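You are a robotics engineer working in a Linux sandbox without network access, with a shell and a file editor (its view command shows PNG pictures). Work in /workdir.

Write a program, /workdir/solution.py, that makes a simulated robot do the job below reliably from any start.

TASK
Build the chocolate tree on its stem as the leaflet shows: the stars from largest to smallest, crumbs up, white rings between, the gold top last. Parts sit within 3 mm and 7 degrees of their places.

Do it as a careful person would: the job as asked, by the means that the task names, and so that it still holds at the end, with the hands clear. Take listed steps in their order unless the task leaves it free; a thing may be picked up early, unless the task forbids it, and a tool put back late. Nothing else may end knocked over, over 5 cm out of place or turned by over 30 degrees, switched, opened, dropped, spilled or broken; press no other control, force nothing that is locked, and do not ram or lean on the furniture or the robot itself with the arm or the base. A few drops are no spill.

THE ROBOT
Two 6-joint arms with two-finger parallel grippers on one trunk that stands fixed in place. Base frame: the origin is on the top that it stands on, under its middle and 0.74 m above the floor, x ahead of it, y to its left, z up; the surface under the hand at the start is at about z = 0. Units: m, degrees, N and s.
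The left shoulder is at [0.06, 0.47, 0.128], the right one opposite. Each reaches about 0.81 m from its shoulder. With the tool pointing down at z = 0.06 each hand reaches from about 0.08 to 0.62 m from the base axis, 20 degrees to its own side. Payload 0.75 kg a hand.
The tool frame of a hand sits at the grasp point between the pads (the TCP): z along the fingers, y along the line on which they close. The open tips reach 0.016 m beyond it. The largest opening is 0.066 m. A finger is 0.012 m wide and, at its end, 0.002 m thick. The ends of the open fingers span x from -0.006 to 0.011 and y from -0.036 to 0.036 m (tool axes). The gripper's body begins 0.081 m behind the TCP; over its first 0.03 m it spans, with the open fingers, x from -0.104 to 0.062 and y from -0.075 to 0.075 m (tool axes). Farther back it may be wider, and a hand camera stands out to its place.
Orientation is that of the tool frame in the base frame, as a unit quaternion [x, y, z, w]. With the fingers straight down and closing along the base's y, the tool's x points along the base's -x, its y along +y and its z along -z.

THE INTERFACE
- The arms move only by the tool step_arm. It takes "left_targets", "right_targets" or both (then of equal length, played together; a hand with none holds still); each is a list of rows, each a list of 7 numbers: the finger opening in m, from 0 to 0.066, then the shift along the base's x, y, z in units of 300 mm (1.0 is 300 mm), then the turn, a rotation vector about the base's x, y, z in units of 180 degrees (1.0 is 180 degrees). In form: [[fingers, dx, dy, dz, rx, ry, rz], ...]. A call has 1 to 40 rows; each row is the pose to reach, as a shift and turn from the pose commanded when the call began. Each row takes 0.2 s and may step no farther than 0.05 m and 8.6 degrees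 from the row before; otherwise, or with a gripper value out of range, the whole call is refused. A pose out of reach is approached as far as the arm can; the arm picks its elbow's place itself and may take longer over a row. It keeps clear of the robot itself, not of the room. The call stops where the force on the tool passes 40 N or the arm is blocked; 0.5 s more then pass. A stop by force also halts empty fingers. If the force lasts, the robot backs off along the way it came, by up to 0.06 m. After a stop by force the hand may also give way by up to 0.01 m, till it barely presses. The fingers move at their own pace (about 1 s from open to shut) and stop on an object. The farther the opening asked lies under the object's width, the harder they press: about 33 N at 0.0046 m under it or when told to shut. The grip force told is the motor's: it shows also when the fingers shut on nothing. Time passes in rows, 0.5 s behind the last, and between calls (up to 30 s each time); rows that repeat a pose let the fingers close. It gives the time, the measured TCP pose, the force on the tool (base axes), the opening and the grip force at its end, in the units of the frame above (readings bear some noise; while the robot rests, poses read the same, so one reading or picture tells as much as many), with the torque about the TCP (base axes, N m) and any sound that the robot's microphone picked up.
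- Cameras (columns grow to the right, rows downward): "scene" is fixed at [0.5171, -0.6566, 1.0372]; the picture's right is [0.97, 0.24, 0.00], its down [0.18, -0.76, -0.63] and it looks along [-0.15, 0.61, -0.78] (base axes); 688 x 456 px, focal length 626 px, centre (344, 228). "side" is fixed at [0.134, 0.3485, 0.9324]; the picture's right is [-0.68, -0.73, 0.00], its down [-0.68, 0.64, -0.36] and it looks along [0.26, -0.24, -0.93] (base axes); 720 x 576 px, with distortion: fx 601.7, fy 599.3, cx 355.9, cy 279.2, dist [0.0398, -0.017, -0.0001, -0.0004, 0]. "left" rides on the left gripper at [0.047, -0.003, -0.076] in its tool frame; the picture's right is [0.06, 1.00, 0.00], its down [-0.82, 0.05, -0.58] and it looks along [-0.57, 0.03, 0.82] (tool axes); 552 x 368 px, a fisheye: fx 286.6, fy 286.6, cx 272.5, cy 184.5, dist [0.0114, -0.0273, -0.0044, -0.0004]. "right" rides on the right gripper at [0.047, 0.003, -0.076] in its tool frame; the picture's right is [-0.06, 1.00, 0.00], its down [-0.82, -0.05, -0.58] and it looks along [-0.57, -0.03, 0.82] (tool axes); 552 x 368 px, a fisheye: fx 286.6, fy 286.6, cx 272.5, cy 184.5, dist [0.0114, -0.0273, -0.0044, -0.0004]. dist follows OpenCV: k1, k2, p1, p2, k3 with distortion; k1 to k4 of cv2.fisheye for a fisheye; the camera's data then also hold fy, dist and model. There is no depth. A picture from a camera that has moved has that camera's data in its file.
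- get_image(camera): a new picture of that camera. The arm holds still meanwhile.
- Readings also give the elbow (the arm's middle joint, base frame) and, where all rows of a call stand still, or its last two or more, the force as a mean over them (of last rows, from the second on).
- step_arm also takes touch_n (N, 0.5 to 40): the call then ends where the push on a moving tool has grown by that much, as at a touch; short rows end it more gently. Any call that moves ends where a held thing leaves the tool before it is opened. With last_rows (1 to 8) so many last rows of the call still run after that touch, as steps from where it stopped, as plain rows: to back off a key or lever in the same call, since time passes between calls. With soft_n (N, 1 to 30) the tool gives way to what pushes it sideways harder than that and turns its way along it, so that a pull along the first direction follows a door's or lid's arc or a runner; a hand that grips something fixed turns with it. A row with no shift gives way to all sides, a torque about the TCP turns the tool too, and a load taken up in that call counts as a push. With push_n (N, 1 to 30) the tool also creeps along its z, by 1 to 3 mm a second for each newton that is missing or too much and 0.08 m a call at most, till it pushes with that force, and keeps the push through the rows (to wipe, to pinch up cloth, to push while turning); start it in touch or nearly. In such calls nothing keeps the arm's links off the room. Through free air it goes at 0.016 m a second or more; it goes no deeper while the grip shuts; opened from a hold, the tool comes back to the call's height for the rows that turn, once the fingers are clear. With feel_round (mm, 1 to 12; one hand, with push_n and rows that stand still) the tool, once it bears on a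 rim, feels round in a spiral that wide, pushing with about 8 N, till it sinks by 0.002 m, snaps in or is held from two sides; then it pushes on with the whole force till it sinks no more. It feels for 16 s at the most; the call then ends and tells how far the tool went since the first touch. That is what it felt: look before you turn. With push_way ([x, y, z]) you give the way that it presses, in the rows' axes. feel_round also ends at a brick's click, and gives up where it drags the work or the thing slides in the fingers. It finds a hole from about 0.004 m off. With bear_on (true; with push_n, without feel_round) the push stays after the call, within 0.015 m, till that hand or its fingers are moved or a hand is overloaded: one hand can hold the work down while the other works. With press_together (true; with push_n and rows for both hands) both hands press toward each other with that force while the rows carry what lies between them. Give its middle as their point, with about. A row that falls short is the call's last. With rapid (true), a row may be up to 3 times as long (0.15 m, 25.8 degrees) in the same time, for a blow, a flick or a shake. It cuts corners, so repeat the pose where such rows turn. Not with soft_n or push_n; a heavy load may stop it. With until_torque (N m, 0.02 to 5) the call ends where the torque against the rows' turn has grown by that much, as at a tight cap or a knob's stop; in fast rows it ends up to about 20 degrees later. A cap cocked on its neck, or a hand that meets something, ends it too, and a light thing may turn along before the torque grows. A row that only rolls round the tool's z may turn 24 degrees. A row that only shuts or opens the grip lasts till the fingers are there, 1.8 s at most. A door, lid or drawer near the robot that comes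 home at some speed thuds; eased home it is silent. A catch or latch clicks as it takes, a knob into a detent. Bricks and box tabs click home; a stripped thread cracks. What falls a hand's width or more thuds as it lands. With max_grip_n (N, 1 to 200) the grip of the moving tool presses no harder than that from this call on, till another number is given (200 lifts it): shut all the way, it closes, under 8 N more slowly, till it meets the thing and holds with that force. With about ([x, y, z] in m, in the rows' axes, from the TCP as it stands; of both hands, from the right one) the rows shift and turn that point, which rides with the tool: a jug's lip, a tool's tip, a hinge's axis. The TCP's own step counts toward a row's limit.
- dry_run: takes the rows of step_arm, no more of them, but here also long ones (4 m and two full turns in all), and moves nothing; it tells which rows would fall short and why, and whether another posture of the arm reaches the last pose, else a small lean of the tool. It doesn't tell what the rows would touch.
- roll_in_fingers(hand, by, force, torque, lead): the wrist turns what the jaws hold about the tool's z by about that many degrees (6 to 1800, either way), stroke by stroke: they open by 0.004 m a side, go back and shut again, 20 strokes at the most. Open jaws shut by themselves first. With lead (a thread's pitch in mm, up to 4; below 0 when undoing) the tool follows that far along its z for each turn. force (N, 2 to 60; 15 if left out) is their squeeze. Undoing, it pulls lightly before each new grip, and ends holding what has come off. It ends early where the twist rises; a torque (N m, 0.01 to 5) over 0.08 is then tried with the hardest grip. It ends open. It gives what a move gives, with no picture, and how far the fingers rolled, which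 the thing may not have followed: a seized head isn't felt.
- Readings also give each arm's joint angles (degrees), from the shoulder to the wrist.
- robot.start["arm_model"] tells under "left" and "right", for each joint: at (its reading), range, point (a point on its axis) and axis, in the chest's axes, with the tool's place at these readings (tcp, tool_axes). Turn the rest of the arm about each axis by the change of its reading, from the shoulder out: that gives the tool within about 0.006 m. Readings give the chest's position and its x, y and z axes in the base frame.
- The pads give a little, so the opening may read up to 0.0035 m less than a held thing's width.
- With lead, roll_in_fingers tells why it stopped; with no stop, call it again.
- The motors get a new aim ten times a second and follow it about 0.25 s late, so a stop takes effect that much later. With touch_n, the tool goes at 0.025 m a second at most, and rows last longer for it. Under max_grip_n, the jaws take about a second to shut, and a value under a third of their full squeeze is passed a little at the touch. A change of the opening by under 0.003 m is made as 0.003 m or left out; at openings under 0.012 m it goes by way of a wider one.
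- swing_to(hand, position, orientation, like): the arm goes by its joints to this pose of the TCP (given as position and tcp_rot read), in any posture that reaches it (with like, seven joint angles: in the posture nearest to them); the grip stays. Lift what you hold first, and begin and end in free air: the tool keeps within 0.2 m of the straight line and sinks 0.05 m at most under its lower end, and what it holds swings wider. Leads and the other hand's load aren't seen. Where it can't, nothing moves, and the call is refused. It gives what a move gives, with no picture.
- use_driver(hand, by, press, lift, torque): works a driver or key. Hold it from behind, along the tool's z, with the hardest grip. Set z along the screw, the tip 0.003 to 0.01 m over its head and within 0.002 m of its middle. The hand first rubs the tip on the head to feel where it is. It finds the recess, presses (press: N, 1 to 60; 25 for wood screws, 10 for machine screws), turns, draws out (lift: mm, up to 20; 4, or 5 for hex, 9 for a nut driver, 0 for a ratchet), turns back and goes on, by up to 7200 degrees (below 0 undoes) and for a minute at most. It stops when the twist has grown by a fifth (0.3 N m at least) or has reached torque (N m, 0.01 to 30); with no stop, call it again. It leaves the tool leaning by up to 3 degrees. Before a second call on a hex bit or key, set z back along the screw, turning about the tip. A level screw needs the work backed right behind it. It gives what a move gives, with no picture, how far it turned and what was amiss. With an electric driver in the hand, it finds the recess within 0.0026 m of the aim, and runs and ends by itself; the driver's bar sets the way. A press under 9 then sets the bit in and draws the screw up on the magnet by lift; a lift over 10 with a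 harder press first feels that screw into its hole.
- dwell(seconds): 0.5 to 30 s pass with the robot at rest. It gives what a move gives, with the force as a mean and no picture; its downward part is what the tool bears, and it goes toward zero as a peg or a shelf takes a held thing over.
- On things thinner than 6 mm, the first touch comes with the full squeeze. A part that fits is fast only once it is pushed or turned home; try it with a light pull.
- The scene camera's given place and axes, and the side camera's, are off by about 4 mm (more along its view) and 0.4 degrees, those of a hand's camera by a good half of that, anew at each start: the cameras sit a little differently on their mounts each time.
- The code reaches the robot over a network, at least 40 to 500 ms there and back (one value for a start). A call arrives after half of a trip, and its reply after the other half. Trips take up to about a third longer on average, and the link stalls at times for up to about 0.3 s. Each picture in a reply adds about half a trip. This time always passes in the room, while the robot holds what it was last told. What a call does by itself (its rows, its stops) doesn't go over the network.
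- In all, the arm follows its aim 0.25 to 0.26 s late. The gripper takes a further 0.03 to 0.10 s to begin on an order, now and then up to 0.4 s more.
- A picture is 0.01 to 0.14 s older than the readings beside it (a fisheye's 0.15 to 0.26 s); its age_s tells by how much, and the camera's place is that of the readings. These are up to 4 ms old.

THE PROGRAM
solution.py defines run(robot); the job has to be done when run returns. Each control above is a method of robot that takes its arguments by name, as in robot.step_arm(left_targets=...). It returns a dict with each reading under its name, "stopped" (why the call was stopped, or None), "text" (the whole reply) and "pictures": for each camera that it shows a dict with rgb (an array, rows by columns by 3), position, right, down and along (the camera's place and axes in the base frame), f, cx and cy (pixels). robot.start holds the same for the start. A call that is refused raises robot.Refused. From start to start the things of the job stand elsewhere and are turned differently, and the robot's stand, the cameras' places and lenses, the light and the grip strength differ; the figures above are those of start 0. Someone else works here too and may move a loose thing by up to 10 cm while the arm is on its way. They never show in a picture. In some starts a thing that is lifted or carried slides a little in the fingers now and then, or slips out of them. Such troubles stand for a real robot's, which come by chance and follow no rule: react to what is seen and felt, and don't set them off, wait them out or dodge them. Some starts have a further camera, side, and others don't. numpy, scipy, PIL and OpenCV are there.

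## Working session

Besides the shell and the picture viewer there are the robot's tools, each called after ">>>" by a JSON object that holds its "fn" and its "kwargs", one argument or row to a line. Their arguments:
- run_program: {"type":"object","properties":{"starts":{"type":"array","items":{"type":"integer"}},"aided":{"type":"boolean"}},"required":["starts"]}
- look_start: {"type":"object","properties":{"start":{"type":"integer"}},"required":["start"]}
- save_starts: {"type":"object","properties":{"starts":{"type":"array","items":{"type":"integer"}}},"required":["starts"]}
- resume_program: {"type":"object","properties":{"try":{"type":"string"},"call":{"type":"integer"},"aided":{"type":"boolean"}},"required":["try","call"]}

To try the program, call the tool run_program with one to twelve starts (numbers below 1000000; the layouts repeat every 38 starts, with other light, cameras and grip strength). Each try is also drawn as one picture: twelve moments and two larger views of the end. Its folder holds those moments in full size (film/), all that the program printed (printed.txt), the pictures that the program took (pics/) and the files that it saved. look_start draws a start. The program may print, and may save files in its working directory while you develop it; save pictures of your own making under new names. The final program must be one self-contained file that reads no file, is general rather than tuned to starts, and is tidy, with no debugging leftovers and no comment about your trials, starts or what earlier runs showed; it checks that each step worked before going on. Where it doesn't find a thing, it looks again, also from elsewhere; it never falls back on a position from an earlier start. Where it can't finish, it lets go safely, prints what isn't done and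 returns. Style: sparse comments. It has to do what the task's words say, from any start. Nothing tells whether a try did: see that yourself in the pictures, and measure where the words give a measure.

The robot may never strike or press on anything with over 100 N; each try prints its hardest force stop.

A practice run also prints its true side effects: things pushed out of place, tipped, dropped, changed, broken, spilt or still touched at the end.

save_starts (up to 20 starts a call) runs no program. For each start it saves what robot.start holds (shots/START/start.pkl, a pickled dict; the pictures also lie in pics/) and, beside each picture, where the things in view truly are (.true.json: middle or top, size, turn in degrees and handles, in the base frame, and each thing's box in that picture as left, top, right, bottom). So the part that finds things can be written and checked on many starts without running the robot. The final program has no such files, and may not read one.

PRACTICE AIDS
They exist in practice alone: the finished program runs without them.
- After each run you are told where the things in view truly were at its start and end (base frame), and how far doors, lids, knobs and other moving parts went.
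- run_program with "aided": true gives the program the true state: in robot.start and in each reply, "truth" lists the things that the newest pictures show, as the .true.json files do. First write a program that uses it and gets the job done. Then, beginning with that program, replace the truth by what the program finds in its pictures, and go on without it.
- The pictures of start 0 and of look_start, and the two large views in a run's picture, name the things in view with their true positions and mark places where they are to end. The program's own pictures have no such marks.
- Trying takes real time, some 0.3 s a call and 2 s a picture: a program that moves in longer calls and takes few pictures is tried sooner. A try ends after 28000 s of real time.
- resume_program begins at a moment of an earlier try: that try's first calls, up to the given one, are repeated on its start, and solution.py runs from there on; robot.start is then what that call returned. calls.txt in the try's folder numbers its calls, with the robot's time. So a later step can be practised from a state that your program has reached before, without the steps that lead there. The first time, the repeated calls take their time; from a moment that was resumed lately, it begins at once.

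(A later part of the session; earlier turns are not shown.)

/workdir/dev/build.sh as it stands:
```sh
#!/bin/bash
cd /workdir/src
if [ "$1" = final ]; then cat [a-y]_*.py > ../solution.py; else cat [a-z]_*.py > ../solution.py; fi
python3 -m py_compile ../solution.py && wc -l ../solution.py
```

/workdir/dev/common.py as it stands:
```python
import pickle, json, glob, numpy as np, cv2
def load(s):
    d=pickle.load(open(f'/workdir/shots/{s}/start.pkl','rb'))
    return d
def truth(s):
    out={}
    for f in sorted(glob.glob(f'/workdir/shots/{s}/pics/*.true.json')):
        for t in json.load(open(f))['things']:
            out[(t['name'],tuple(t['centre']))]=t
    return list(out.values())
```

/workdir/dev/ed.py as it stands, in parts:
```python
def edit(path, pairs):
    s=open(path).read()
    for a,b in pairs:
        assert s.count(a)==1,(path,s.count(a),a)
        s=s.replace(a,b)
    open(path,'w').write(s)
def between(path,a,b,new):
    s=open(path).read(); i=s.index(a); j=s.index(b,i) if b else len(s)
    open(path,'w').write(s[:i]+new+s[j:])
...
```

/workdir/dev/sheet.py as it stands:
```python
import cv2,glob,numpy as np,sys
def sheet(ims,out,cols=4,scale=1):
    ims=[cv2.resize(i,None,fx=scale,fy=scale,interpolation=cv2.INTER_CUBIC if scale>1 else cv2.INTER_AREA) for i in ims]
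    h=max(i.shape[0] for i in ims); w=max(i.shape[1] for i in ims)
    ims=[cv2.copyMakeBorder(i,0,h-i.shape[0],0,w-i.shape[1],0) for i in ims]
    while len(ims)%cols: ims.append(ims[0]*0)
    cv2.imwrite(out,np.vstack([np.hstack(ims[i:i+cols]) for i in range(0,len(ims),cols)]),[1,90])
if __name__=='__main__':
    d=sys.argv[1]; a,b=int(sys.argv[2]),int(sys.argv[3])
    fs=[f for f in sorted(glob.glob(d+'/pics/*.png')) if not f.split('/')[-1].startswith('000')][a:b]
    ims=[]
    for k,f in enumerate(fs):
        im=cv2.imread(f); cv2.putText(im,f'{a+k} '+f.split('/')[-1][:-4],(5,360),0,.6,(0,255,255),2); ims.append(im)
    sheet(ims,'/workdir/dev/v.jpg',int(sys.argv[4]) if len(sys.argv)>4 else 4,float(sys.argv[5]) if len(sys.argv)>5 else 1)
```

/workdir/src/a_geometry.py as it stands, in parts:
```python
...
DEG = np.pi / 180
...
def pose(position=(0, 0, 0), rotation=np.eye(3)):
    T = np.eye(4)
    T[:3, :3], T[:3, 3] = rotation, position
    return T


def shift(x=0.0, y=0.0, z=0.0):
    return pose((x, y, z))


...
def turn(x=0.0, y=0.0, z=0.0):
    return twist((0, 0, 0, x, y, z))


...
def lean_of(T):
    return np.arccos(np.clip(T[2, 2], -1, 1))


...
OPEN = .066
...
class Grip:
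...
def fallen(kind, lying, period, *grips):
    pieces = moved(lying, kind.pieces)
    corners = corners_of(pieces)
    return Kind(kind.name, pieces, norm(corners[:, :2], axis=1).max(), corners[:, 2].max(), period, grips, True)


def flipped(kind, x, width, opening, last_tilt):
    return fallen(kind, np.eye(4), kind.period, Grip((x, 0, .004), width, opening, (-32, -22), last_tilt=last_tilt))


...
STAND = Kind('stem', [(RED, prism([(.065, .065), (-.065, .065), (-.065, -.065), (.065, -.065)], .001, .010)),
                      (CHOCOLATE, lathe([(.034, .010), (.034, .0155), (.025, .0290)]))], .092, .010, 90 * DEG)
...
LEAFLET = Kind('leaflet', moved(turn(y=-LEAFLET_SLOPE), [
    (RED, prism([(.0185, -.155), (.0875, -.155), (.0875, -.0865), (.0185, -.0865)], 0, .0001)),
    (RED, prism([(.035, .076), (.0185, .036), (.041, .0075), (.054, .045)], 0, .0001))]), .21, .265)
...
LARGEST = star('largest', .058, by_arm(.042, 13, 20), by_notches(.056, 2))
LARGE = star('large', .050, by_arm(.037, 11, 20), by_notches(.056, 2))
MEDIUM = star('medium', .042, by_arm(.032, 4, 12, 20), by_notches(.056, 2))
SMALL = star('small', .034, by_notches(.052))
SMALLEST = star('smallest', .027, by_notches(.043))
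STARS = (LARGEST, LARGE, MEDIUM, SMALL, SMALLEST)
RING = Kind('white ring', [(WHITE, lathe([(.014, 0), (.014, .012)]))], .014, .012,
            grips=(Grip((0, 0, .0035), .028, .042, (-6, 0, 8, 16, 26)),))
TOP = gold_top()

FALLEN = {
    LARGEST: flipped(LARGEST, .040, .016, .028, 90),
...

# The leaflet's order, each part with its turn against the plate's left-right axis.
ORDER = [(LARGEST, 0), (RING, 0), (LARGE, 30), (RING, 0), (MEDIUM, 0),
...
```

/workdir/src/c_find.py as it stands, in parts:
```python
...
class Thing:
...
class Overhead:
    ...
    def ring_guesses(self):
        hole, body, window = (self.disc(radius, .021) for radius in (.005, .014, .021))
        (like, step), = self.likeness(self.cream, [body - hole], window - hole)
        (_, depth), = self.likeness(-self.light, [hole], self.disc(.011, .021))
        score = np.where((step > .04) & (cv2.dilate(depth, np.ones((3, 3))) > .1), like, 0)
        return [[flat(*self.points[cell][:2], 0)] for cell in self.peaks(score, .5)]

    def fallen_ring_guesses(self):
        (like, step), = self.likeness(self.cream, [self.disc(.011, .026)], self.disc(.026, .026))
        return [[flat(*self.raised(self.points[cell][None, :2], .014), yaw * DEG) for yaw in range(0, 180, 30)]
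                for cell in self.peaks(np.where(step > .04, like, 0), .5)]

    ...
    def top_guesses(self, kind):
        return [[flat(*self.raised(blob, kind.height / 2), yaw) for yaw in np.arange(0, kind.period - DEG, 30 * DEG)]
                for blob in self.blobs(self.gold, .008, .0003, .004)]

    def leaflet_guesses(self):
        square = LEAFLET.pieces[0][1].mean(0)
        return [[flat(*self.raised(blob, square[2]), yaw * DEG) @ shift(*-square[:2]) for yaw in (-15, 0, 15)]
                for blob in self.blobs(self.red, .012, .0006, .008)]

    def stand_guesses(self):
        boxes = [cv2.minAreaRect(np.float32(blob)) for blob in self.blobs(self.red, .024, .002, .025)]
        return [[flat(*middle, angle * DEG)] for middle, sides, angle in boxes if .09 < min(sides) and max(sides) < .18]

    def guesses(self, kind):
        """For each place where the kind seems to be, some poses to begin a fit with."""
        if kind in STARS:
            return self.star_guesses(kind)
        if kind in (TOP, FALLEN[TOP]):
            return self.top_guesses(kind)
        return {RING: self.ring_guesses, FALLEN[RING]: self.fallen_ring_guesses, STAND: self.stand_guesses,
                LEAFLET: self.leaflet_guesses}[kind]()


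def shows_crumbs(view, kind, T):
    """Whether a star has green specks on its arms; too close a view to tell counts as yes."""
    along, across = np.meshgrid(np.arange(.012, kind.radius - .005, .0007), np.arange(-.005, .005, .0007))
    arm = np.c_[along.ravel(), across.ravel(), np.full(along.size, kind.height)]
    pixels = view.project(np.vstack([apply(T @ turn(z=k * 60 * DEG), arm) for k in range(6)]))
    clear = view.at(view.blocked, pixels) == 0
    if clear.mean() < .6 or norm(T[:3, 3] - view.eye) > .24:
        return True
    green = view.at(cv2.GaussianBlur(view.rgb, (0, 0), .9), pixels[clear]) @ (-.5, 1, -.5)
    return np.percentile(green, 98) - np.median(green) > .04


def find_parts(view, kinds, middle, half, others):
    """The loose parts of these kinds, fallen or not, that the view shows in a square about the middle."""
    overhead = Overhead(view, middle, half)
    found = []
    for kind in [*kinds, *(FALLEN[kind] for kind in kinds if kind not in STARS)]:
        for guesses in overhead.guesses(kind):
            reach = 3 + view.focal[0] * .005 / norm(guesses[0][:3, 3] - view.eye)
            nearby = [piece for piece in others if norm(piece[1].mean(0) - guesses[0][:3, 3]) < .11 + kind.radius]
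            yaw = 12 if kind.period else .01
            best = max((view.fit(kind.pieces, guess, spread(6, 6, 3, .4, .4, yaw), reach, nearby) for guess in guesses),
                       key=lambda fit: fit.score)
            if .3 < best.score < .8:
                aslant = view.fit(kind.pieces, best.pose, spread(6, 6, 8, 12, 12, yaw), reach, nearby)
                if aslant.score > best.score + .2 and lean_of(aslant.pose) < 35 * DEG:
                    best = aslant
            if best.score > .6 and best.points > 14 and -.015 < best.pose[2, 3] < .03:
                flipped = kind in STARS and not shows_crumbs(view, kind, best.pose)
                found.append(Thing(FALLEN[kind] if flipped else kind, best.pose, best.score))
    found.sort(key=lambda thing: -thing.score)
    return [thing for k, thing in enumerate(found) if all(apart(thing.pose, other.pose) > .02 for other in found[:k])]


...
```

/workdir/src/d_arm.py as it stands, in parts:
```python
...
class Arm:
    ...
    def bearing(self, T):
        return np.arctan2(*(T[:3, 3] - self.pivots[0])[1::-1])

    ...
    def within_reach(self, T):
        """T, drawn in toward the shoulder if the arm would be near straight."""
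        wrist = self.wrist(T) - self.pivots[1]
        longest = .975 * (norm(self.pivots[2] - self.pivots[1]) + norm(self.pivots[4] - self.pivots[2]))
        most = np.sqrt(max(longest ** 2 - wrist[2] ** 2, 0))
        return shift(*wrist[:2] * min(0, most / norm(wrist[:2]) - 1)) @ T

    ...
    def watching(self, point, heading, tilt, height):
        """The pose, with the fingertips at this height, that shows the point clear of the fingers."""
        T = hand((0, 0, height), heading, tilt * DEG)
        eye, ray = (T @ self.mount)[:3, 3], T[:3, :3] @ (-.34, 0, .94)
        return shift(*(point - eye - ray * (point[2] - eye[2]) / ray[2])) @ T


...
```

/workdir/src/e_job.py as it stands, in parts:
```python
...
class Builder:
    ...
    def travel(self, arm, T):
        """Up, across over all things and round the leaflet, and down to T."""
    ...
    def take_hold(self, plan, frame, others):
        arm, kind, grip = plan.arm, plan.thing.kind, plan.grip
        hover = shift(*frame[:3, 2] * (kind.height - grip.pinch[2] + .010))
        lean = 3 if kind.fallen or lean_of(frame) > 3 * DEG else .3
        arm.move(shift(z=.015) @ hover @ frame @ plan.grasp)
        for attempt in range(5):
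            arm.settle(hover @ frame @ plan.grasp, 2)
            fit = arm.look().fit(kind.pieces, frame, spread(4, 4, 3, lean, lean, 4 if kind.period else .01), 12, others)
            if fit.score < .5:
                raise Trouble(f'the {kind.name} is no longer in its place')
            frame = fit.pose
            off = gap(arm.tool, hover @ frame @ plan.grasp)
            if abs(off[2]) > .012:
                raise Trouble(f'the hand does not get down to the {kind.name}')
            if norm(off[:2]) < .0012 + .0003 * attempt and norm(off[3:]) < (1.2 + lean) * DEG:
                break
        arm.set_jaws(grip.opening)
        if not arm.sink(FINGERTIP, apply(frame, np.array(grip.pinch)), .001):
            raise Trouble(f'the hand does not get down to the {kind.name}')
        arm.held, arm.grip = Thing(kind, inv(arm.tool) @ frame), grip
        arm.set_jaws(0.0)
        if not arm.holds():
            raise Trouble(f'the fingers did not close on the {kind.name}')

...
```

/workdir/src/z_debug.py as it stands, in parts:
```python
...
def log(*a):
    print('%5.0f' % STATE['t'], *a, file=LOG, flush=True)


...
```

```bash
cd /workdir; tail -c +29001 src/e_job.py; cat src/z_debug.py; cat dev/ed.py
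```

```text
# ================= development only
import pickle, time, traceback
np.set_printoptions(suppress=True, linewidth=220, precision=1)
KK = np.array([1e3] * 3 + [1 / DEG] * 3)
LOG = open('log.txt', 'w'); STATE = {'n': 0, 't': 0, 'fits': [], 'views': [], 'depth': 0, 'truth': {}}


def log(*a):
    print('%5.0f' % STATE['t'], *a, file=LOG, flush=True)


def p6(T):
    return np.r_[T[:3, 3], rotvec(T @ turn(z=-yaw_of(T)))[:2], yaw_of(T)] * KK


def hook(cls, name, before=None, after=None):
    f = getattr(cls, name)

    def g(self, *a, **k):
        if before: before(self, *a, **k)
        r = f(self, *a, **k)
        if after: after(self, r, *a, **k)
        return r
    setattr(cls, name, g)


class Spy:
    def __init__(s, robot):
        s.robot, s.start, s.Refused = robot, robot.start, robot.Refused; s.calls = 0

    def __getattr__(s, name):
        def call(**k):
            r = getattr(s.robot, name)(**k); s.calls += 1
            STATE['t'] = r.get('time_s', STATE['t']); STATE['last'] = r; STATE['calls'] = s.calls
            if r.get('stopped'): log('STOPPED call', s.calls, r['stopped'])
            if name == 'step_arm':
                h = 'left' if 'left_targets' in k else 'right'; STATE['force'] = np.array(r[h + '_force'])
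                for line in r['text'].split('\n'):
                    if 'sound' in line.lower() or 'heard' in line.lower(): log('SOUND', line[:200])
            if name == 'get_image':
                STATE['n'] += 1; STATE['pic'] = {a: b for a, b in r['pictures'][k['camera']].items() if a != 'rgb'}
            for t in r.get('truth', []):
                if 'centre' not in t: continue
                known = STATE['truth'].setdefault(t['name'], []); c = np.r_[np.array(t['centre']) * 1e3, t.get('tilt', 0) / 2]
                b = STATE.get('b'); mine = b and any(a.held and norm(apply(a.tool @ a.held.pose, np.array([0, 0, a.held.kind.height / 2])) * 1e3 - c[:3]) < 25 for a in b.arms)
                if not mine and all(norm(c - o) > 2.5 for o in known):
                    if len(known) >= (4 if 'ring' in t['name'] else 1) or 'stem' in t['name']: log('TRUTH', t['name'], c[:3], t['yaw'], t.get('tilt'))
                    known.append(c)
            return r
        return call


def after_look(arm, view):
    view.n = STATE['n']; b = STATE['b']
    STATE['views'].append(dict(n=view.n, arm=arm.name, pic=STATE['pic'], tool=view.tool, mount=view.mount, opening=view.opening, joints=arm.joints,
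                               tree=b.tree.pose, stack=[(t.kind.name, t.pose) for t in b.tree.stack], call=STATE['calls'], truth=STATE['last'].get('truth'),
                               held=arm.held and (arm.held.kind.name, arm.held.pose)))


def after_fit(view, fit, pieces, guess, sigma, reach=8., others=()):
    import sys
    who = sys._getframe(2).f_code.co_name
    if who in ('find', 'true_mount', 'find_parts', 'find_leaflet', '<genexpr>') or not hasattr(view, 'n'): return
    STATE['fits'].append((view.n, who, moved(fit.pose, pieces), list(others), fit.score))
    log('   #%d %s c%d n%d s%.2f' % (view.n, who, pieces[0][0], fit.points, fit.score), gap(guess, fit.pose) * KK)


hook(Arm, 'look', after=after_look)
hook(View, 'fit', after=after_fit)
hook(Arm, 'settle', after=lambda s, r, T, *a: log('   settle', gap(T, s.tool) * KK) if a else None)
hook(Arm, 'set_jaws', before=lambda s, w: STATE.update(T0=s.tool), after=lambda s, r, w, **k: log('   grip', w, s.opening, STATE['last'][s.name + '_grip_force'], gap(STATE['T0'], s.tool) * KK))
hook(Builder, 'get_bearings', after=lambda s, r: log('bearings', [a.offsets / DEG for a in s.arms], 'tree', p6(s.tree.pose), 'leaflet', s.leaflet and s.leaflet[0][1][[0, 4], :2].ravel() * 1e3))
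hook(Builder, 'map_parts', after=lambda s, r, *a, **k: log('map', [(t.kind.name + '*' * bool(t.kind.fallen), np.round(p6(t.pose)[[0, 1, 2, 5]]).tolist()) for t in s.loose]))
hook(Builder, 'plan', after=lambda s, p, k: log('PLAN call', STATE['calls'], k.name, p.arm.name, p.grip.width, 'tilt %.0f cost %.1f' % (np.degrees(np.arctan2(p.grasp[0, 2], -p.grasp[2, 2])), p.cost), p6(p.thing.pose)[:2], p.release is not None and p6(p.release), 'FALLEN' * bool(p.thing.kind.fallen)))
hook(Builder, 'pick', after=lambda s, r, p: log(' held off nominal', p6(p.grasp @ p.arm.held.pose)) if r else log('REPLAN', p.thing.kind.fallen, p6(p.thing.pose)))
hook(Arm, 'sink', before=lambda s, *a: STATE.update(c0=STATE['calls']), after=lambda s, r, p, g, w: log('   sink', r, STATE['calls'] - STATE['c0'], (apply(s.tool, p) - g) * 1e3, 'F', STATE['force']))
hook(Builder, 'straighten', before=lambda s, part, e: log('STRAIGHTEN', part.kind.name, e / DEG))
hook(Builder, 'see_stack', after=lambda s, r, arm, parts: log(' STACK', r, [(p.kind.name, round(yaw_of(p.pose) / DEG, 1)) for p in parts[-2:]]))
hook(Builder, 'see_tree', after=lambda s, r, *a, **k: log('  part in tree', p6(r), 'F', STATE['force']))
hook(Builder, 'inspect', after=lambda s, r, arm: log(' INSPECT', r, len(s.tree.stack), s.tree.stack and p6(s.tree.stack[-1].pose), 'tree', p6(s.tree.pose)))
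hook(Trouble, '__init__', before=lambda s, *a: (log('TROUBLE call', STATE.get('calls'), *a), STATE.setdefault('troubles', []).append(a[0][:70])))
_calibrate = calibrate


def calibrate(seen):
    T = _calibrate(seen)
    g = np.array([gap(arm.chain(v.joints + arm.offsets)[0], T @ inv(P) @ v.tool) * KK for arm, v, P in seen])
    log('calib', [a.name[0] for a, _, _ in seen].count('l'), len(seen), 'rms', np.sqrt((g ** 2).mean(0)), 'max', abs(g).max(0))
    return T


_run = run
hook(Builder, '__init__', after=lambda s, r, robot: STATE.update(b=s))


def run(robot):
    t0 = time.time()
    try:
        _run(Spy(robot))
    except Exception:
        log(traceback.format_exc()); print(traceback.format_exc()[-600:])
    log('real', time.time() - t0, 'cpu', time.process_time(), 'pics', STATE['n'], 'calls', STATE.get('calls'))
    b = STATE.get('b'); print('stack', len(b.tree.stack), 't', STATE['t'], 'troubles', STATE.get('troubles'))
    pickle.dump((STATE['views'], STATE['fits']), open('log.pkl', 'wb'))


# ---- harness: lay parts in their fallen poses, then let the program right them
TEST = None


def truth_of(name):
    return [(np.round(np.array(t['centre']) * 1e3), t['yaw'], t.get('tilt')) for t in STATE['last'].get('truth', []) if t['name'].split()[0] == name.split()[0]]


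def harness(b):
    b.get_bearings()
    order = list(ORDER)
    for kind in TEST:
        try:
            ORDER.sort(key=lambda item: item[0] is not kind)
            log('TEST', kind.name)
            thing = min((t for t in b.loose if t.kind is kind), key=lambda t: t.pose[0, 3])
            if kind in STARS:
                spoil = FALLEN[kind]
            else:
                g = kind.grips[0]
                spoil = fallen(kind, np.eye(4), kind.period, Grip((0, 0, .005) if kind is RING else g.pinch, g.width, g.opening, (-30,) if kind is RING else (-10,), last_tilt=57 if kind is RING else 50))
            thing.kind = spoil
            plan = b.plan(kind) if kind is not RING else cheapest(b.relay_plans(thing, kind))
            arm = plan.arm; b.use(arm); arm.jaws = OPEN
            b.travel(arm, shift(z=.07) @ thing.pose @ turn(z=plan.pick_turn) @ plan.grasp)
            b.look_closely(arm, thing); thing.kind = spoil
            b.take_hold(plan, thing.pose @ turn(z=plan.pick_turn), [])
            b.loose.remove(thing); arm.move(shift(z=.04) @ arm.tool, pace=.012)
            b.put_down(arm, plan.release)
            b.survey()
            for attempt in range(5):
                things = [t for t in b.loose if t.kind.name == kind.name]
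                thing = min(things, key=lambda t: apart(t.pose, plan.release))
                if thing.kind.fallen:
                    plan = cheapest(b.relay_plans(thing, kind)); log('TEST plan', plan.cost, plan.arm.name, p6(plan.release @ plan.grasp))
                    if b.pick(plan):
                        b.put_down(plan.arm, plan.release)
                else:
                    arm = plan.arm; b.use(arm); arm.jaws = OPEN
                    b.travel(arm, arm.watching(thing.pose[:3, 3], arm.bearing(thing.pose), 0, .07))
                    b.look_closely(arm, thing); log('TEST seen', thing.kind.fallen, p6(thing.pose), truth_of(kind.name))
                    if not thing.kind.fallen:
                        break
        except Trouble:
            b.recover()
        except Exception:
            log(traceback.format_exc()); b.recover()
        ORDER[:] = order


_build = Builder.build
Builder.build = lambda b: harness(b) if TEST else _build(b)
_put = Builder.put_down
hook(Arm, 'let_go', before=lambda s, *a: TEST and s.held and (s.look(), log('TEST release', p6(s.tool @ s.held.pose), 'mid', apply(s.tool @ s.held.pose, corners_of(s.held.kind.pieces).mean(0)) * 1e3, truth_of(s.held.kind.name))))
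def edit(path, pairs):
    s=open(path).read()
    for a,b in pairs:
        assert s.count(a)==1,(path,s.count(a),a)
        s=s.replace(a,b)
    open(path,'w').write(s)
def between(path,a,b,new):
    s=open(path).read(); i=s.index(a); j=s.index(b,i) if b else len(s)
    open(path,'w').write(s[:i]+new+s[j:])
def sub(path,a,b):
    s=open(path).read(); assert a in s,(path,a); open(path,'w').write(s.replace(a,b))
A,B,C,D,E,Z=['/workdir/src/'+n+'.py' for n in ('a_geometry','b_vision','c_find','d_arm','e_job','z_debug')]
```

```bash
cd /workdir/dev; cat t12.py; cat t11.py; cat t9.py; cat lib.py; grep -h "TEST\|TRUTH\|TROUBLE" ../runs/012*/log.txt | cut -c1-220
```

```text
from lib import *
ims=[]
for r,n,tilt in (('012_start3',110,100),('012_start3',106,100),('012_start14',151,76),('012_start14',149,76)):
    views,fits=runlog(r); v=views[n]; view=getview(v)
    t=[t for t in v['truth'] if 'gold' in t['name']][0]; c=np.array(t['centre'])
    o=Overhead(view,c,.1); bl=o.blobs(o.gold,.008,.0003,.004); print(r,n,c,[(len(b),b.mean(0)) for b in bl])
    xy=o.raised(bl[0],c[2])
    best=max((view.fit(TOP.pieces,flat(*xy,y*DEG,c[2])@turn(y=tilt*DEG)@turn(z=ro*DEG)@shift(z=-.0255),spread(5,5,5,10,10,10),10) for y in range(0,360,30) for ro in (0,60,90,120)),key=lambda f:f.score)
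    T=best.pose; M=T@shift(z=.0255); print(best.score,best.points,'mid',M[:3,3]*1e3,'up in part frame',T[2,:3],'axis yaw',np.degrees(np.arctan2(T[1,2],T[0,2])))
    ims.append(overlay(view,[(moved(T,TOP.pieces),[])],4 if n!=106 else 4,crop=(view.project(M[:3,3]),75)))
sheet(ims,'v.jpg',2)
from lib import *
import sys,time
def p6(T): return np.round(np.r_[T[:3, 3], rotvec(T @ turn(z=-yaw_of(T)))[:2], yaw_of(T)] * KK)
for r in sys.argv[2:]:
    views,fits=runlog(r)
    for n,v in views.items():
        for t in v['truth'] or []:
            k=kind_of(t['name'])
            if k and k.name.split()[-1]==sys.argv[1] and 20<t['tilt']<160 and t['centre'][2]<.025 and not v['held']:
                view=getview(v); c=np.array(t['centre']); d=c-view.eye; px=view.project(c)
                if view.at(view.blocked,px) or norm(d[:2])>-1.5*d[2]: continue
                t0=time.time(); tree=Tree(); tree.pose=v['tree']
                f=[x for x in find_parts(view,[k],c,.1,moved(tree.pose,tree.pieces())) if norm(x.pose[:2,3]-c[:2])<.03]
                print(r,n,'d%.0f a%.0f'%(norm(d)*1e3,np.degrees(np.arctan2(norm(d[:2]),-d[2]))),t['yaw'],t['tilt'],[(x.kind.fallen,round(x.score,2),p6(x.pose)[2:]) for x in f],'%.1fs'%(time.time()-t0))
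from lib import *
import time,sys
class R:
    def __init__(s,d): s.start=d
rng=np.random.default_rng(int(sys.argv[1]))
for s in range(int(sys.argv[1]),38,int(sys.argv[2])):
    b=Builder(R(load(s))); TH=things(truth(s)); t0=time.time()
    T=[T for k,T in TH if k is STAND][0]; b.tree.pose=flat(*T[:2,3],90*DEG+wrap(yaw_of(T)-90*DEG,90*DEG))
    b.loose=[Thing(k,T) for k,T in TH if k is not STAND]; out=[]
    lf=[t for t in truth(s) if 'leaflet' in t['name']][0]; b.leaflet=moved(flat(*lf['centre'][:2],(lf['yaw']+90)*DEG)@shift(x=-.096),LEAFLET_BULK)
    for i,(kind,_) in enumerate(ORDER):
        thing=[t for t in b.loose if t.kind is kind][0]
        if kind is not RING or i==7:
            thing.kind=FALLEN[kind]; thing.pose=thing.pose@turn(z=rng.uniform(0,6.28))
            try:
                p=b.plan(kind); A=p.release@p.grasp; j=p.arm.solve(A)/DEG
                out.append('%s%d:%.1f(z%.0f fr%.0f p%.0f)'%(p.arm.name[0],round(np.degrees(np.arctan2(p.grasp[0,2],-p.grasp[2,2]))),p.cost,apply(p.release,corners_of(thing.kind.pieces))[:,2].min()*1e3,j[3],j[4]))
            except Trouble as e: out.append('XX')
        b.loose.remove(thing); b.tree.stack.append(Thing(kind,b.tree.seat()))
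    print(s,' '.join(out),'%.0fs'%(time.time()-t0),flush=True)
import glob, pickle, json
exec(''.join(open(f).read() for f in sorted(glob.glob('/workdir/src/[a-y]_*.py'))))
from common import load, truth
from sheet import sheet
np.set_printoptions(suppress=True,linewidth=200,precision=2)
def toolT(r,h): return pose(r[h+'_position'],Rotation.from_quat(r[h+'_tcp_rot']).as_matrix())
def camT(p): return pose(p['position'],Rotation.from_matrix(np.column_stack([p['right'],p['down'],p['along']])).as_matrix())
def kind_of(name):
    if 'stem' in name: return STAND
    if 'ring' in name: return RING
    if 'gold' in name: return TOP
    for k in STARS:
        if name.split()[0]==k.name.split()[0]: return k
def things(tr): return [(kind_of(t['name']),flat(*t['centre'][:2],t['yaw']*DEG)) for t in tr if kind_of(t['name'])]
def overlay(view,items,scale=2,crop=None,text=''):
    im=np.clip(view.rgb[:,:,::-1]*200,0,255).astype(np.uint8)
    im=cv2.resize(im,None,fx=scale,fy=scale,interpolation=cv2.INTER_CUBIC)
    for pieces,others in items:
        for q in view.expected_edges(pieces,list(others))[1]:
            cv2.circle(im,tuple(np.round(((q+.5)*scale-.5)*16).astype(int)),12,(0,255,0),-1,cv2.LINE_AA,4)
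    if crop is not None:
        c,r=crop; c=np.round(c*scale).astype(int); r=int(r*scale); im=cv2.copyMakeBorder(im,r,r,r,r,0)[max(0,c[1]):c[1]+2*r,max(0,c[0]):c[0]+2*r].copy()
    cv2.putText(im,text,(4,im.shape[0]-6),0,.55,(0,255,255),1,cv2.LINE_AA)
    return im
KK=np.array([1e3]*3+[1/DEG]*3)
def finger_mount(view):
    """temporary"""
    return view.mount
from PIL import Image
def runlog(run):
    views,fits=pickle.load(open(f'/workdir/runs/{run}/log.pkl','rb'))
    files=sorted((f for f in glob.glob(f'/workdir/runs/{run}/pics/*.png') if not f.split('/')[-1].startswith('000_')),key=lambda f:int(f.split('/')[-1].split('_')[0]))
    for v in views: v['file']=files[v['n']-1] if v['n']<=len(files) else None
    return {v['n']:v for v in views},fits
def getview(v):
    pic=dict(v['pic']); pic['rgb']=np.array(Image.open(v['file']).convert('RGB'))
    view=View(pic,v['tool'],v['mount'],v['opening']); view.joints=v['joints']; return view
    6 TRUTH chocolate tree stem [242.   7.  73.] -85.0 0
  165 TEST largest star
  226 TROUBLE call 75 the largest star is no longer in its place
  285 TEST large star
  332 TRUTH large chocolate star [ 243. -129.   34.] -179.0 2
  339 TRUTH large chocolate star [ 348. -138.  215.] 138.0 75
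  344 TRUTH large chocolate star [ 421. -122.   91.] -54.0 122
  347 TRUTH large chocolate star [ 423. -129.   65.] -57.0 122
  354 TEST release [ 421.2 -123.5   48.7  105.8   62.5  120.6] mid [ 423.3 -127.2   45.9] [(array([ 422., -128.,   43.]), -57.0, 127)]
  356 TRUTH large chocolate star [ 423. -135.    6.] -56.0 180
  436 TEST seen True [ 422.6 -135.5    1.2    0.2   -0.3    3.4] [(array([ 423., -135.,    6.]), -56.0, 180)]
  436 TEST plan 4.673696656229092 right [ 438.9 -154.5   78.1  -76.7  -47.   121.5]
  477 TRUTH large chocolate star [ 423. -122.  248.] 125.0 66
  480 TRUTH large chocolate star [ 423. -121.  100.] 124.0 55
  483 TRUTH large chocolate star [ 422. -131.   66.] 124.0 58
  490 TEST release [ 421.8 -122.8   49.2  105.7   62.6  120.5] mid [ 423.9 -126.4   46.4] [(array([ 422., -129.,   43.]), 125.0, 53)]
  492 TRUTH large chocolate star [ 423. -131.    6.] 123.0 0
  509 TEST seen False [ 422.7 -132.     1.     0.2   -0.1  122. ] [(array([ 423., -131.,    6.]), 123.0, 0)]
  509 TEST medium star
  549 TRUTH medium chocolate star [138. 295.  40.] -28.0 1
  556 TRUTH medium chocolate star [ 120. -172.  213.] -14.0 98
  560 TRUTH medium chocolate star [ 111. -277.   76.] -6.0 121
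  574 TEST release [ 102.9 -276.7   45.5 -109.6   50.6 -114.7] mid [ 104.6 -272.8   42.9] [(array([ 108., -273.,   38.]), -6.0, 122)]
  577 TRUTH medium chocolate star [ 114. -259.    6.] 7.0 180
  660 TROUBLE call 243 the medium star is no longer in its place
  807 TEST small star
  807 TROUBLE call 301 the small star is out of reach
  984 TEST smallest star
  984 TROUBLE call 361 the smallest star is out of reach
 1153 TEST white ring
 1214 TRUTH white chocolate ring [ 338. -137.  204.] 17.0 3
 1216 TRUTH white chocolate ring [ 335. -132.   51.] 17.0 2
 1222 TRUTH white chocolate ring [ 289. -118.   40.] -38.0 88
 1225 TEST release [ 293.6 -120.4   14.6    5.7  -87.     4.3] mid [ 287.6 -120.9   14.9] [(array([359.,  -6.,   6.]), -108.0, 0), (array([ 287., -118.,   14.]), -29.0, 88), (array([332., 139.,   6.]), -157.0, 0), (array
 1230 TRUTH white chocolate ring [ 286. -122.   14.] -85.0 90
 1378 TEST plan 7.449586775017865 right [116.5 172.9  24.2 -98.5 -90.9 132.7]
 1444 TRUTH white chocolate ring [189.  41. 202.] -75.0 128
 1450 TRUTH white chocolate ring [111. 177.  62.] -28.0 159
 1453 TRUTH white chocolate ring [108. 177.  34.] -31.0 158
 1463 TEST release [104.6 188.3   6.6  52.7  46.  131.7] mid [113.3 178.4  11.4] [(array([359.,  -6.,   6.]), -108.0, 0), (array([108., 177.,   8.]), -33.0, 173), (array([332., 139.,   6.]), -157.0, 0), (array([ 372., -2
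 1467 TRUTH white chocolate ring [107. 177.   6.] -33.0 180
 1479 TEST seen False [110.7 179.6   2.2   0.    0.  131.7] [(array([359.,  -6.,   6.]), -108.0, 0), (array([107., 177.,   6.]), -33.0, 180), (array([332., 139.,   6.]), -157.0, 0), (array([ 372., -225.,    6.]), -65.0, 
 1479 TEST gold top
 1509 TRUTH gold tree top [ 320. -317.   55.] -91.0 1
 1515 TRUTH gold tree top [128. 225. 219.] -83.0 60
 1518 TRUTH gold tree top [131. 256.  54.] -83.0 60
 1533 TEST release [127.6 279.9   5.4  61.    7.9  97.3] mid [129.6 265.   13.5] [(array([125., 255.,  17.]), -83.0, 76)]
 1538 TRUTH gold tree top [125. 255.  17.] -81.0 76
 1682 TEST plan 3.7938148669698455 left [ 300.8 -172.3   24.3   79.5   95.2  -39.9]
 1720 TEST plan 3.7989901421437113 left [ 300.8 -172.3   24.3   79.5   95.2  -39.9]
 1752 TRUTH gold tree top [124. 259.  51.] -81.0 77
 1759 TRUTH gold tree top [ 311. -181.  218.] -39.0 12
 1761 TRUTH gold tree top [ 312. -182.   66.] -39.0 11
 1774 TEST release [ 316.  -187.4   22.8  -57.8  -67.9  -40.4] mid [ 307.9 -180.5   19.8] [(array([ 308., -178.,   26.]), -40.0, 0)]
 1778 TRUTH gold tree top [ 308. -178.   26.] -40.0 0
 1790 TEST seen False [ 306.8 -178.     3.4    0.1   -0.1  -42. ] [(array([ 308., -178.,   26.]), -40.0, 0)]
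    6 TRUTH chocolate tree stem [219. -19.  73.] -99.0 0
  148 TEST largest star
  213 TRUTH largest chocolate star [236. 137.  34.] -93.0 2
  220 TRUTH largest chocolate star [195. 143. 212.] -140.0 22
  226 TRUTH largest chocolate star [168. 115. 219.] 42.0 80
  233 TRUTH largest chocolate star [ 99.  97. 241.] 174.0 119
  235 TRUTH largest chocolate star [ 99. 113.  98.] 171.0 120
  237 TRUTH largest chocolate star [ 93. 120.  73.] 171.0 122
  241 TEST release [ 86.2 123.5  55.8  18.7 121.2 171.4] mid [ 90.4 122.9  53.1] [(array([ 93., 119.,  51.]), 168.0, 124)]
  243 TRUTH largest chocolate star [109. 117.   6.] 169.0 180
  322 TEST seen True [108.  118.4   0.1  -0.2  -0.1  49.7] [(array([109., 117.,   6.]), 169.0, 180)]
  322 TEST plan 5.5462557294984 left [126.8 117.5  90.  -13.1 -89.  171.6]
  349 TRUTH largest chocolate star [108. 120.  34.] 170.0 178
  356 TRUTH largest chocolate star [144. 131. 210.] 119.0 149
  362 TRUTH largest chocolate star [103.  92. 240.] -177.0 65
  366 TRUTH largest chocolate star [ 96. 116. 104.] 170.0 55
  369 TRUTH largest chocolate star [ 94. 119.  76.] 171.0 56
  372 TEST release [ 84.2 123.7  55.5  17.4 120.9 171.9] mid [ 88.4 123.1  52.8] [(array([ 92., 120.,  52.]), 170.0, 56)]
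  374 TRUTH largest chocolate star [110. 116.   6.] 170.0 0
  390 TEST seen False [108.8 117.5   0.3  -0.3  -0.1 170.5] [(array([110., 116.,   6.]), 170.0, 0)]
  390 TEST large star
  427 TRUTH large chocolate star [ 236. -186.   36.] -91.0 2
  434 TRUTH large chocolate star [224. 126. 221.] -152.0 100
  438 TRUTH large chocolate star [230. 219.  85.] -173.0 126
  441 TRUTH large chocolate star [228. 209.  67.] -172.0 127
  445 TEST release [219.1 219.8  48.8 106.3  59.6 119.2] mid [221.2 216.1  46.1] [(array([227., 212.,  44.]), -171.0, 126)]
  446 TRUTH large chocolate star [235. 203.   6.] 177.0 180
  523 TEST seen True [231.4 207.5   2.8   0.2   0.   -2.6] [(array([235., 203.,   6.]), 177.0, 180)]
  523 TEST plan 4.467902846584188 left [ 277.4 -208.6   78.1   60.3   66.8  -42.1]
  560 TRUTH large chocolate star [232. 207.  34.] 176.0 178
  566 TRUTH large chocolate star [ 294. -181.  222.] -126.0 74
  570 TRUTH large chocolate star [ 302. -240.   88.] -114.0 55
  573 TRUTH large chocolate star [ 299. -235.   67.] -115.0 57
  584 TEST release [ 303.8 -234.7   48.7  -83.3  -91.2  -42.4] mid [ 300.7 -231.9   45.9] [(array([ 297., -236.,   43.]), -114.0, 53)]
  586 TRUTH large chocolate star [ 296. -235.    6.] -103.0 0
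  601 TROUBLE call 228 the large star is no longer in its place
  656 TEST medium star
  704 TRUTH medium chocolate star [158. 303.  38.] -84.0 2
  706 TRUTH medium chocolate star [159. 287.   6.] -69.0 0
  706 TROUBLE call 273 the left arm stopped: stopped in row 5 (left hand): the held thing left the tool; the commanded pose is now the measured one
  706 TEST release [156.  304.7 132.1   1.6   0.1 -79.7] mid [156.1 304.5 137.1] [(array([159., 287.,   6.]), -69.0, 0)]
  758 TEST small star
  758 TROUBLE call 302 the small star is out of reach
  829 TEST smallest star
  829 TROUBLE call 331 the smallest star is out of reach
  899 TEST white ring
  944 TRUTH white chocolate ring [321. 210.  34.] -106.0 2
  950 TRUTH white chocolate ring [253. 111. 202.] 179.0 88
  952 TRUTH white chocolate ring [255. 112.  67.] 177.0 89
  955 TRUTH white chocolate ring [253. 117.  38.] -168.0 87
  959 TEST release [ 246.9  115.9   14.4  -84.    22.6 -104.6] mid [248.5 121.7  14.7] [(array([344., 134.,   6.]), 146.0, 0), (array([351., -67.,   6.]), -64.0, 0), (array([250., 119.,  14.]), -167.0, 87), (array([ 378.
  963 TRUTH white chocolate ring [248. 120.  14.] 164.0 90
 1035 TEST seen True [247.9 124.2  -0.3   0.1  -0.   75.2] [(array([344., 134.,   6.]), 146.0, 0), (array([351., -67.,   6.]), -64.0, 0), (array([248., 120.,  14.]), 164.0, 90), (array([ 378., -187.,    6.]), -111.0, 0)]
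 1035 TEST plan 9.420610031363243 left [ 164.7 -192.    24.2  111.6   74.1  -56.4]
 1070 TRUTH white chocolate ring [246. 125.  42.] 170.0 89
 1076 TRUTH white chocolate ring [208. -36. 215.] 167.0 54
 1084 TRUTH white chocolate ring [ 175. -205.   67.] 107.0 19
 1086 TRUTH white chocolate ring [ 167. -201.   32.] 106.0 21
 1095 TEST release [ 173.5 -209.3    8.   -59.9  -35.5  -58.5] mid [ 166.8 -198.1   12.8] [(array([344., 134.,   6.]), 146.0, 0), (array([351., -67.,   6.]), -64.0, 0), (array([ 165., -203.,    9.]), 106.0, 14), (array([
 1098 TRUTH white chocolate ring [ 167. -203.    6.] 105.0 0
 1109 TEST seen False [ 170.7 -200.9    2.5   -0.1   -0.   -58.5] [(array([344., 134.,   6.]), 146.0, 0), (array([351., -67.,   6.]), -64.0, 0), (array([ 167., -203.,    6.]), 105.0, 0), (array([ 378., -187.,    6.]), -1
 1109 TEST gold top
 1142 TRUTH gold tree top [ 301. -313.   57.] -109.0 1
 1149 TRUTH gold tree top [279. 178. 184.] -80.0 60
 1151 TRUTH gold tree top [278. 177.  65.] -79.0 61
 1158 TEST release [266.4 201.2  10.9  59.7   8.7  98.3] mid [268.5 186.4  19.4] [(array([275., 173.,  22.]), -80.0, 60)]
 1162 TRUTH gold tree top [297. 168.   9.] -170.0 100
 1234 TROUBLE call 495 the gold top is no longer in its place
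```

```bash
cd /workdir/dev; python3 t12.py; ls ../runs | tail -20; df -h /workdir | tail -1
```

```text
012_start3 110 [0.3  0.17 0.01] [(370, array([0.3 , 0.18]))]
0.967391304347826 92 mid [293.29 171.28  12.67] up in part frame [ 0.05  0.99 -0.16] axis yaw -77.46412460191307
012_start3 106 [0.3  0.17 0.01] [(230, array([0.3 , 0.18]))]
0.94 50 mid [296.71 174.19  13.78] up in part frame [-0.12  0.98 -0.18] axis yaw -78.18688530351099
012_start14 151 [0.12 0.26 0.02] [(193, array([0.13, 0.26]))]
0.9078947368421053 152 mid [126.79 258.23  18.1 ] up in part frame [-0.97 -0.02  0.22] axis yaw -82.44585319373256
012_start14 149 [0.12 0.26 0.02] [(184, array([0.13, 0.27]))]
0.7637795275590551 127 mid [127.15 259.    22.68] up in part frame [-0.87 -0.    0.49] axis yaw -81.9734134803962
009_start7
009_start8
009_start9
010_start2
010_start5
010_start8
011_start10
011_start11
011_start12
011_start13
011_start14
011_start16
011_start17
011_start18
011_start3
011_start4
011_start6
011_start7
012_start14
012_start3
/dev/vda        252G  2.8G   79G   4% /
```

```bash
cd /workdir/dev; cat > e1.py <<'EOF'
from ed import *
between(A,"FALLEN = {","# The leaflet's order",'''BY_THE_FOOT = (Grip((-.012, 0, .009), .023, .044, (-32, -24, 0), last_tilt=56),
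               Grip((-.012, 0, .009), .023, .044, (45,), cost=1, heading=180, last_tilt=-40))

# The wrong ways in which each part can come to lie.
FALLEN = {
    LARGEST: [flipped(LARGEST, .040, .016, .028, 90)],
    LARGE: [flipped(LARGE, .034, .016, .028, 90)],
    MEDIUM: [flipped(MEDIUM, .029, .016, .026, 88)],
    SMALL: [flipped(SMALL, .013, .058, OPEN, 80)],
    SMALLEST: [flipped(SMALLEST, .010, .046, .062, 80)],
    RING: [fallen(RING, shift(-.006, 0, .014) @ turn(y=90 * DEG), 180 * DEG,
                  Grip((0, 0, .011), .028, .042, (-22, -10, 2), last_tilt=46))],
    TOP: [fallen(TOP, shift(-.020, 0, .0135) @ turn(y=100 * DEG) @ turn(z=90 * DEG), 360 * DEG, *BY_THE_FOOT),
          fallen(TOP, shift(-.020, 0, .011) @ turn(y=76 * DEG), 360 * DEG, *BY_THE_FOOT)]}

''')
edit(C,[('''        if kind in (TOP, FALLEN[TOP]):
            return self.top_guesses(kind)
        return {RING: self.ring_guesses, FALLEN[RING]: self.fallen_ring_guesses, STAND: self.stand_guesses,
                LEAFLET: self.leaflet_guesses}[kind]()
''','''        if kind.name == TOP.name:
            return self.top_guesses(kind)
        if kind.name == RING.name:
            return self.fallen_ring_guesses() if kind.fallen else self.ring_guesses()
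        return self.stand_guesses() if kind is STAND else self.leaflet_guesses()
'''),
('too close a view to tell counts as yes','a view too poor to tell counts as yes'),
("for kind in [*kinds, *(FALLEN[kind] for kind in kinds if kind not in STARS)]:","for kind in kinds + [lying for kind in kinds if kind not in STARS for lying in FALLEN[kind]]:"),
('''                flipped = kind in STARS and not shows_crumbs(view, kind, best.pose)
                found.append(Thing(FALLEN[kind] if flipped else kind, best.pose, best.score))''',
'''                upside_down = kind in STARS and not shows_crumbs(view, kind, best.pose)
                found.append(Thing(FALLEN[kind][0] if upside_down else kind, best.pose, best.score))''')])
edit(E,[("lean = 3 if kind.fallen or lean_of(frame) > 3 * DEG else .3","lean = 3 if lean_of(frame) > 3 * DEG else .3")])
edit(Z,[("spoil = FALLEN[kind]","spoil = FALLEN[kind][0]"),
("            log('TEST', kind.name)\n","            log('TEST', kind.name); b.tree.height = lambda: .09 if kind in (SMALL, SMALLEST, TOP) else .03\n"),
("b.travel(arm, arm.watching(thing.pose[:3, 3], arm.bearing(thing.pose), 0, .07))","b.travel(arm, arm.within_reach(arm.watching(thing.pose[:3, 3], arm.bearing(thing.pose), 0, .09)))"),
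])
open(Z,'a').write('''

SKEW = 0
_thread = Builder.thread
Builder.thread = lambda b, arm, t: _thread(b, arm, t + SKEW * DEG * (-1) ** (len(b.tree.stack) // 2))
''')
EOF
python3 e1.py; ./build.sh; python3 t11.py top 012_start3 012_start14; python3 t11.py ring 012_start3 012_start14
```

```text
1559 ../solution.py
012_start3 103 d483 a39 -170.0 100 [(True, 0.97, array([  1.,   0.,  -0., -80.]))] 0.4s
012_start3 104 d424 a28 -170.0 100 [(True, 0.98, array([  1.,   0.,  -0., -79.]))] 0.4s
012_start3 105 d387 a14 -170.0 100 [(True, 0.94, array([  2.,   0.,  -0., -79.]))] 0.4s
012_start3 106 d378 a9 -170.0 100 [(True, 0.9, array([  2.,   0.,   0., -78.]))] 0.4s
012_start3 107 d671 a56 -170.0 100 [(True, 1.0, array([  4.,  -0.,  -0., -75.]))] 0.4s
012_start3 108 d583 a50 -170.0 100 [(True, 1.0, array([  1.,  -0.,  -0., -76.]))] 0.4s
012_start3 109 d503 a42 -170.0 100 [(True, 1.0, array([  1.,  -0.,  -0., -76.]))] 0.4s
012_start3 110 d194 a47 -170.0 100 [(True, 0.88, array([  3.,  -0.,  -0., -77.]))] 0.5s
012_start3 111 d483 a39 -170.0 100 [(True, 0.97, array([  0.,   0.,  -0., -80.]))] 0.4s
012_start3 112 d425 a28 -170.0 100 [(True, 0.98, array([  1.,   0.,  -0., -80.]))] 0.4s
012_start3 113 d388 a14 -170.0 100 [(True, 0.93, array([  1.,   0.,  -0., -79.]))] 0.4s
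012_start3 114 d378 a8 -170.0 100 [(True, 0.83, array([  2.,   0.,   0., -78.]))] 0.4s
012_start3 115 d671 a56 -170.0 100 [(True, 1.0, array([  4.,  -0.,  -0., -75.]))] 0.4s
012_start3 116 d583 a50 -170.0 100 [(True, 0.97, array([  1.,   0.,  -0., -75.]))] 0.4s
012_start3 117 d505 a42 -170.0 100 [(True, 0.97, array([  1.,   0.,   0., -76.]))] 0.4s
012_start3 118 d471 a35 -170.0 100 [(True, 0.9, array([  1.,   0.,  -0., -80.]))] 0.4s
012_start3 119 d404 a19 -170.0 100 [(True, 0.8, array([  1.,   0.,  -0., -79.]))] 0.4s
012_start3 120 d393 a14 -170.0 100 [(True, 0.96, array([  2.,   0.,   0., -78.]))] 0.4s
012_start3 121 d413 a20 -170.0 100 [(True, 0.9, array([  1.,   0.,  -0., -77.]))] 0.4s
012_start3 122 d422 a25 -170.0 100 [(True, 0.89, array([  1.,  -0.,  -0., -79.]))] 0.4s
012_start3 125 d504 a41 -170.0 100 [(True, 0.92, array([  1.,  -0.,  -0., -77.]))] 0.4s
012_start14 133 d436 a34 -81.0 76 [(True, 0.93, array([  0.,   0.,  -0., -82.]))] 0.4s
012_start14 135 d380 a19 -81.0 76 [(True, 0.95, array([  1.,   0.,  -0., -83.]))] 0.4s
012_start14 138 d654 a56 -81.0 76 [] 0.0s
012_start14 139 d567 a51 -81.0 76 [(True, 0.81, array([  0.,   0.,  -0., -83.]))] 0.4s
012_start14 143 d372 a5 -81.0 76 [(True, 0.89, array([  1.,  -0.,  -0., -82.]))] 0.4s
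012_start14 147 d545 a46 -81.0 76 [(True, 0.88, array([ -1.,  -0.,   0., -77.]))] 0.4s
012_start14 148 d647 a55 -81.0 76 [(True, 0.93, array([ -0.,  -0.,   0., -76.]))] 0.4s
012_start14 149 d158 a3 -81.0 76 [(True, 0.88, array([  2.,  -0.,   0., -82.]))] 0.6s
012_start14 150 d164 a15 -81.0 76 [(True, 0.93, array([  1.,   0.,  -0., -82.]))] 0.6s
012_start14 151 d128 a25 -81.0 76 [(True, 0.89, array([  1.,   0.,   1., -83.]))] 0.7s
012_start3 87 d514 a43 164.0 90 [(False, 1.0, array([ 1.,  0., -0.,  0.]))] 0.2s
012_start3 88 d440 a33 164.0 90 [(False, 1.0, array([ -2.,  19., -11.,   2.]))] 0.2s
012_start3 89 d392 a19 164.0 90 [(True, 1.0, array([-0.,  0., -0., 72.]))] 0.2s
012_start3 90 d369 a3 164.0 90 [(True, 1.0, array([-0., -0., -0., 75.]))] 0.2s
012_start3 91 d625 a54 164.0 90 [(False, 1.0, array([ 3., 10.,  1., -0.]))] 0.2s
012_start3 92 d540 a47 164.0 90 [(False, 1.0, array([ 1.,  0.,  0., -0.]))] 0.2s
012_start3 93 d467 a38 164.0 90 [(True, 1.0, array([ 1., -0., -0., 71.]))] 0.2s
012_start3 94 d160 a21 164.0 90 [(True, 1.0, array([-0.,  0., -0., 75.]))] 0.2s
012_start3 95 d170 a1 164.0 90 [(True, 1.0, array([ 2., -0.,  0., 75.]))] 0.2s
012_start3 96 d129 a2 164.0 90 [(True, 1.0, array([ 0.,  0., -0., 75.]))] 0.2s
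012_start14 110 d602 a53 -85.0 90 [(True, 0.87, array([ 3.,  0., -0.,  6.]))] 0.1s
012_start14 111 d517 a46 -85.0 90 [(True, 1.0, array([-2., -0.,  0.,  4.]))] 0.1s
012_start14 112 d447 a36 -85.0 90 [(True, 1.0, array([-1., -0., -0.,  4.]))] 0.1s
012_start14 113 d452 a36 -85.0 90 [(True, 0.95, array([ 0., -0., -0.,  4.]))] 0.1s
012_start14 114 d400 a23 -85.0 90 [(True, 1.0, array([-0., -0., -0.,  1.]))] 0.1s
012_start14 115 d370 a9 -85.0 90 [(True, 0.96, array([-1.,  0., -0.,  3.]))] 0.1s
012_start14 118 d465 a37 -85.0 90 [(True, 1.0, array([-1., -0.,  0.,  1.]))] 0.0s
012_start14 120 d491 a40 -85.0 90 [(True, 0.89, array([ 1., -0.,  0., 14.]))] 0.1s
012_start14 122 d381 a10 -85.0 90 [(True, 1.0, array([-0.,  0., -0.,  4.]))] 0.1s
012_start14 123 d400 a19 -85.0 90 [(True, 1.0, array([-1., -0., -0.,  3.]))] 0.0s
012_start14 124 d427 a28 -85.0 90 [(True, 1.0, array([-0., -0.,  0.,  2.]))] 0.1s
012_start14 125 d166 a1 -85.0 90 [(True, 1.0, array([ 2., -0.,  0.,  4.]))] 0.1s
012_start14 126 d124 a4 -85.0 90 [(True, 1.0, array([ 2., -0.,  0.,  4.]))] 0.1s
```

```bash
cd /workdir/dev; cat common.py; ls ../shots | tr '\n' ' '; python3 - <<'EOF'
from common import load
for s in (19,20,21,22,23,24,25,26): print(s, load(s)['left_position'], load(s)['right_position'])
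EOF
```

```text
import pickle, json, glob, numpy as np, cv2
def load(s):
    d=pickle.load(open(f'/workdir/shots/{s}/start.pkl','rb'))
    return d
def truth(s):
    out={}
    for f in sorted(glob.glob(f'/workdir/shots/{s}/pics/*.true.json')):
        for t in json.load(open(f))['things']:
            out[(t['name'],tuple(t['centre']))]=t
    return list(out.values())
0 1 10 11 12 13 14 15 16 17 18 19 2 20 21 22 23 24 25 26 27 28 29 3 30 31 32 33 34 35 36 37 4 5 6 7 8 9 19 [0.3434, 0.0791, 0.2145] [0.3194, -0.1494, 0.2157]
20 [0.2868, 0.2069, 0.2798] [0.3466, -0.0677, 0.2399]
21 [0.3262, 0.1352, 0.2696] [0.3296, -0.1251, 0.2443]
22 [0.376, 0.179, 0.215] [0.3229, -0.142, 0.2155]
23 [0.3091, 0.1705, 0.2492] [0.3362, -0.1059, 0.2149]
24 [0.3, 0.1877, 0.3006] [0.3503, -0.045, 0.2142]
25 [0.3394, 0.0941, 0.2146] [0.3105, -0.1688, 0.261]
26 [0.3502, 0.0402, 0.2135] [0.2806, -0.2154, 0.2917]
```

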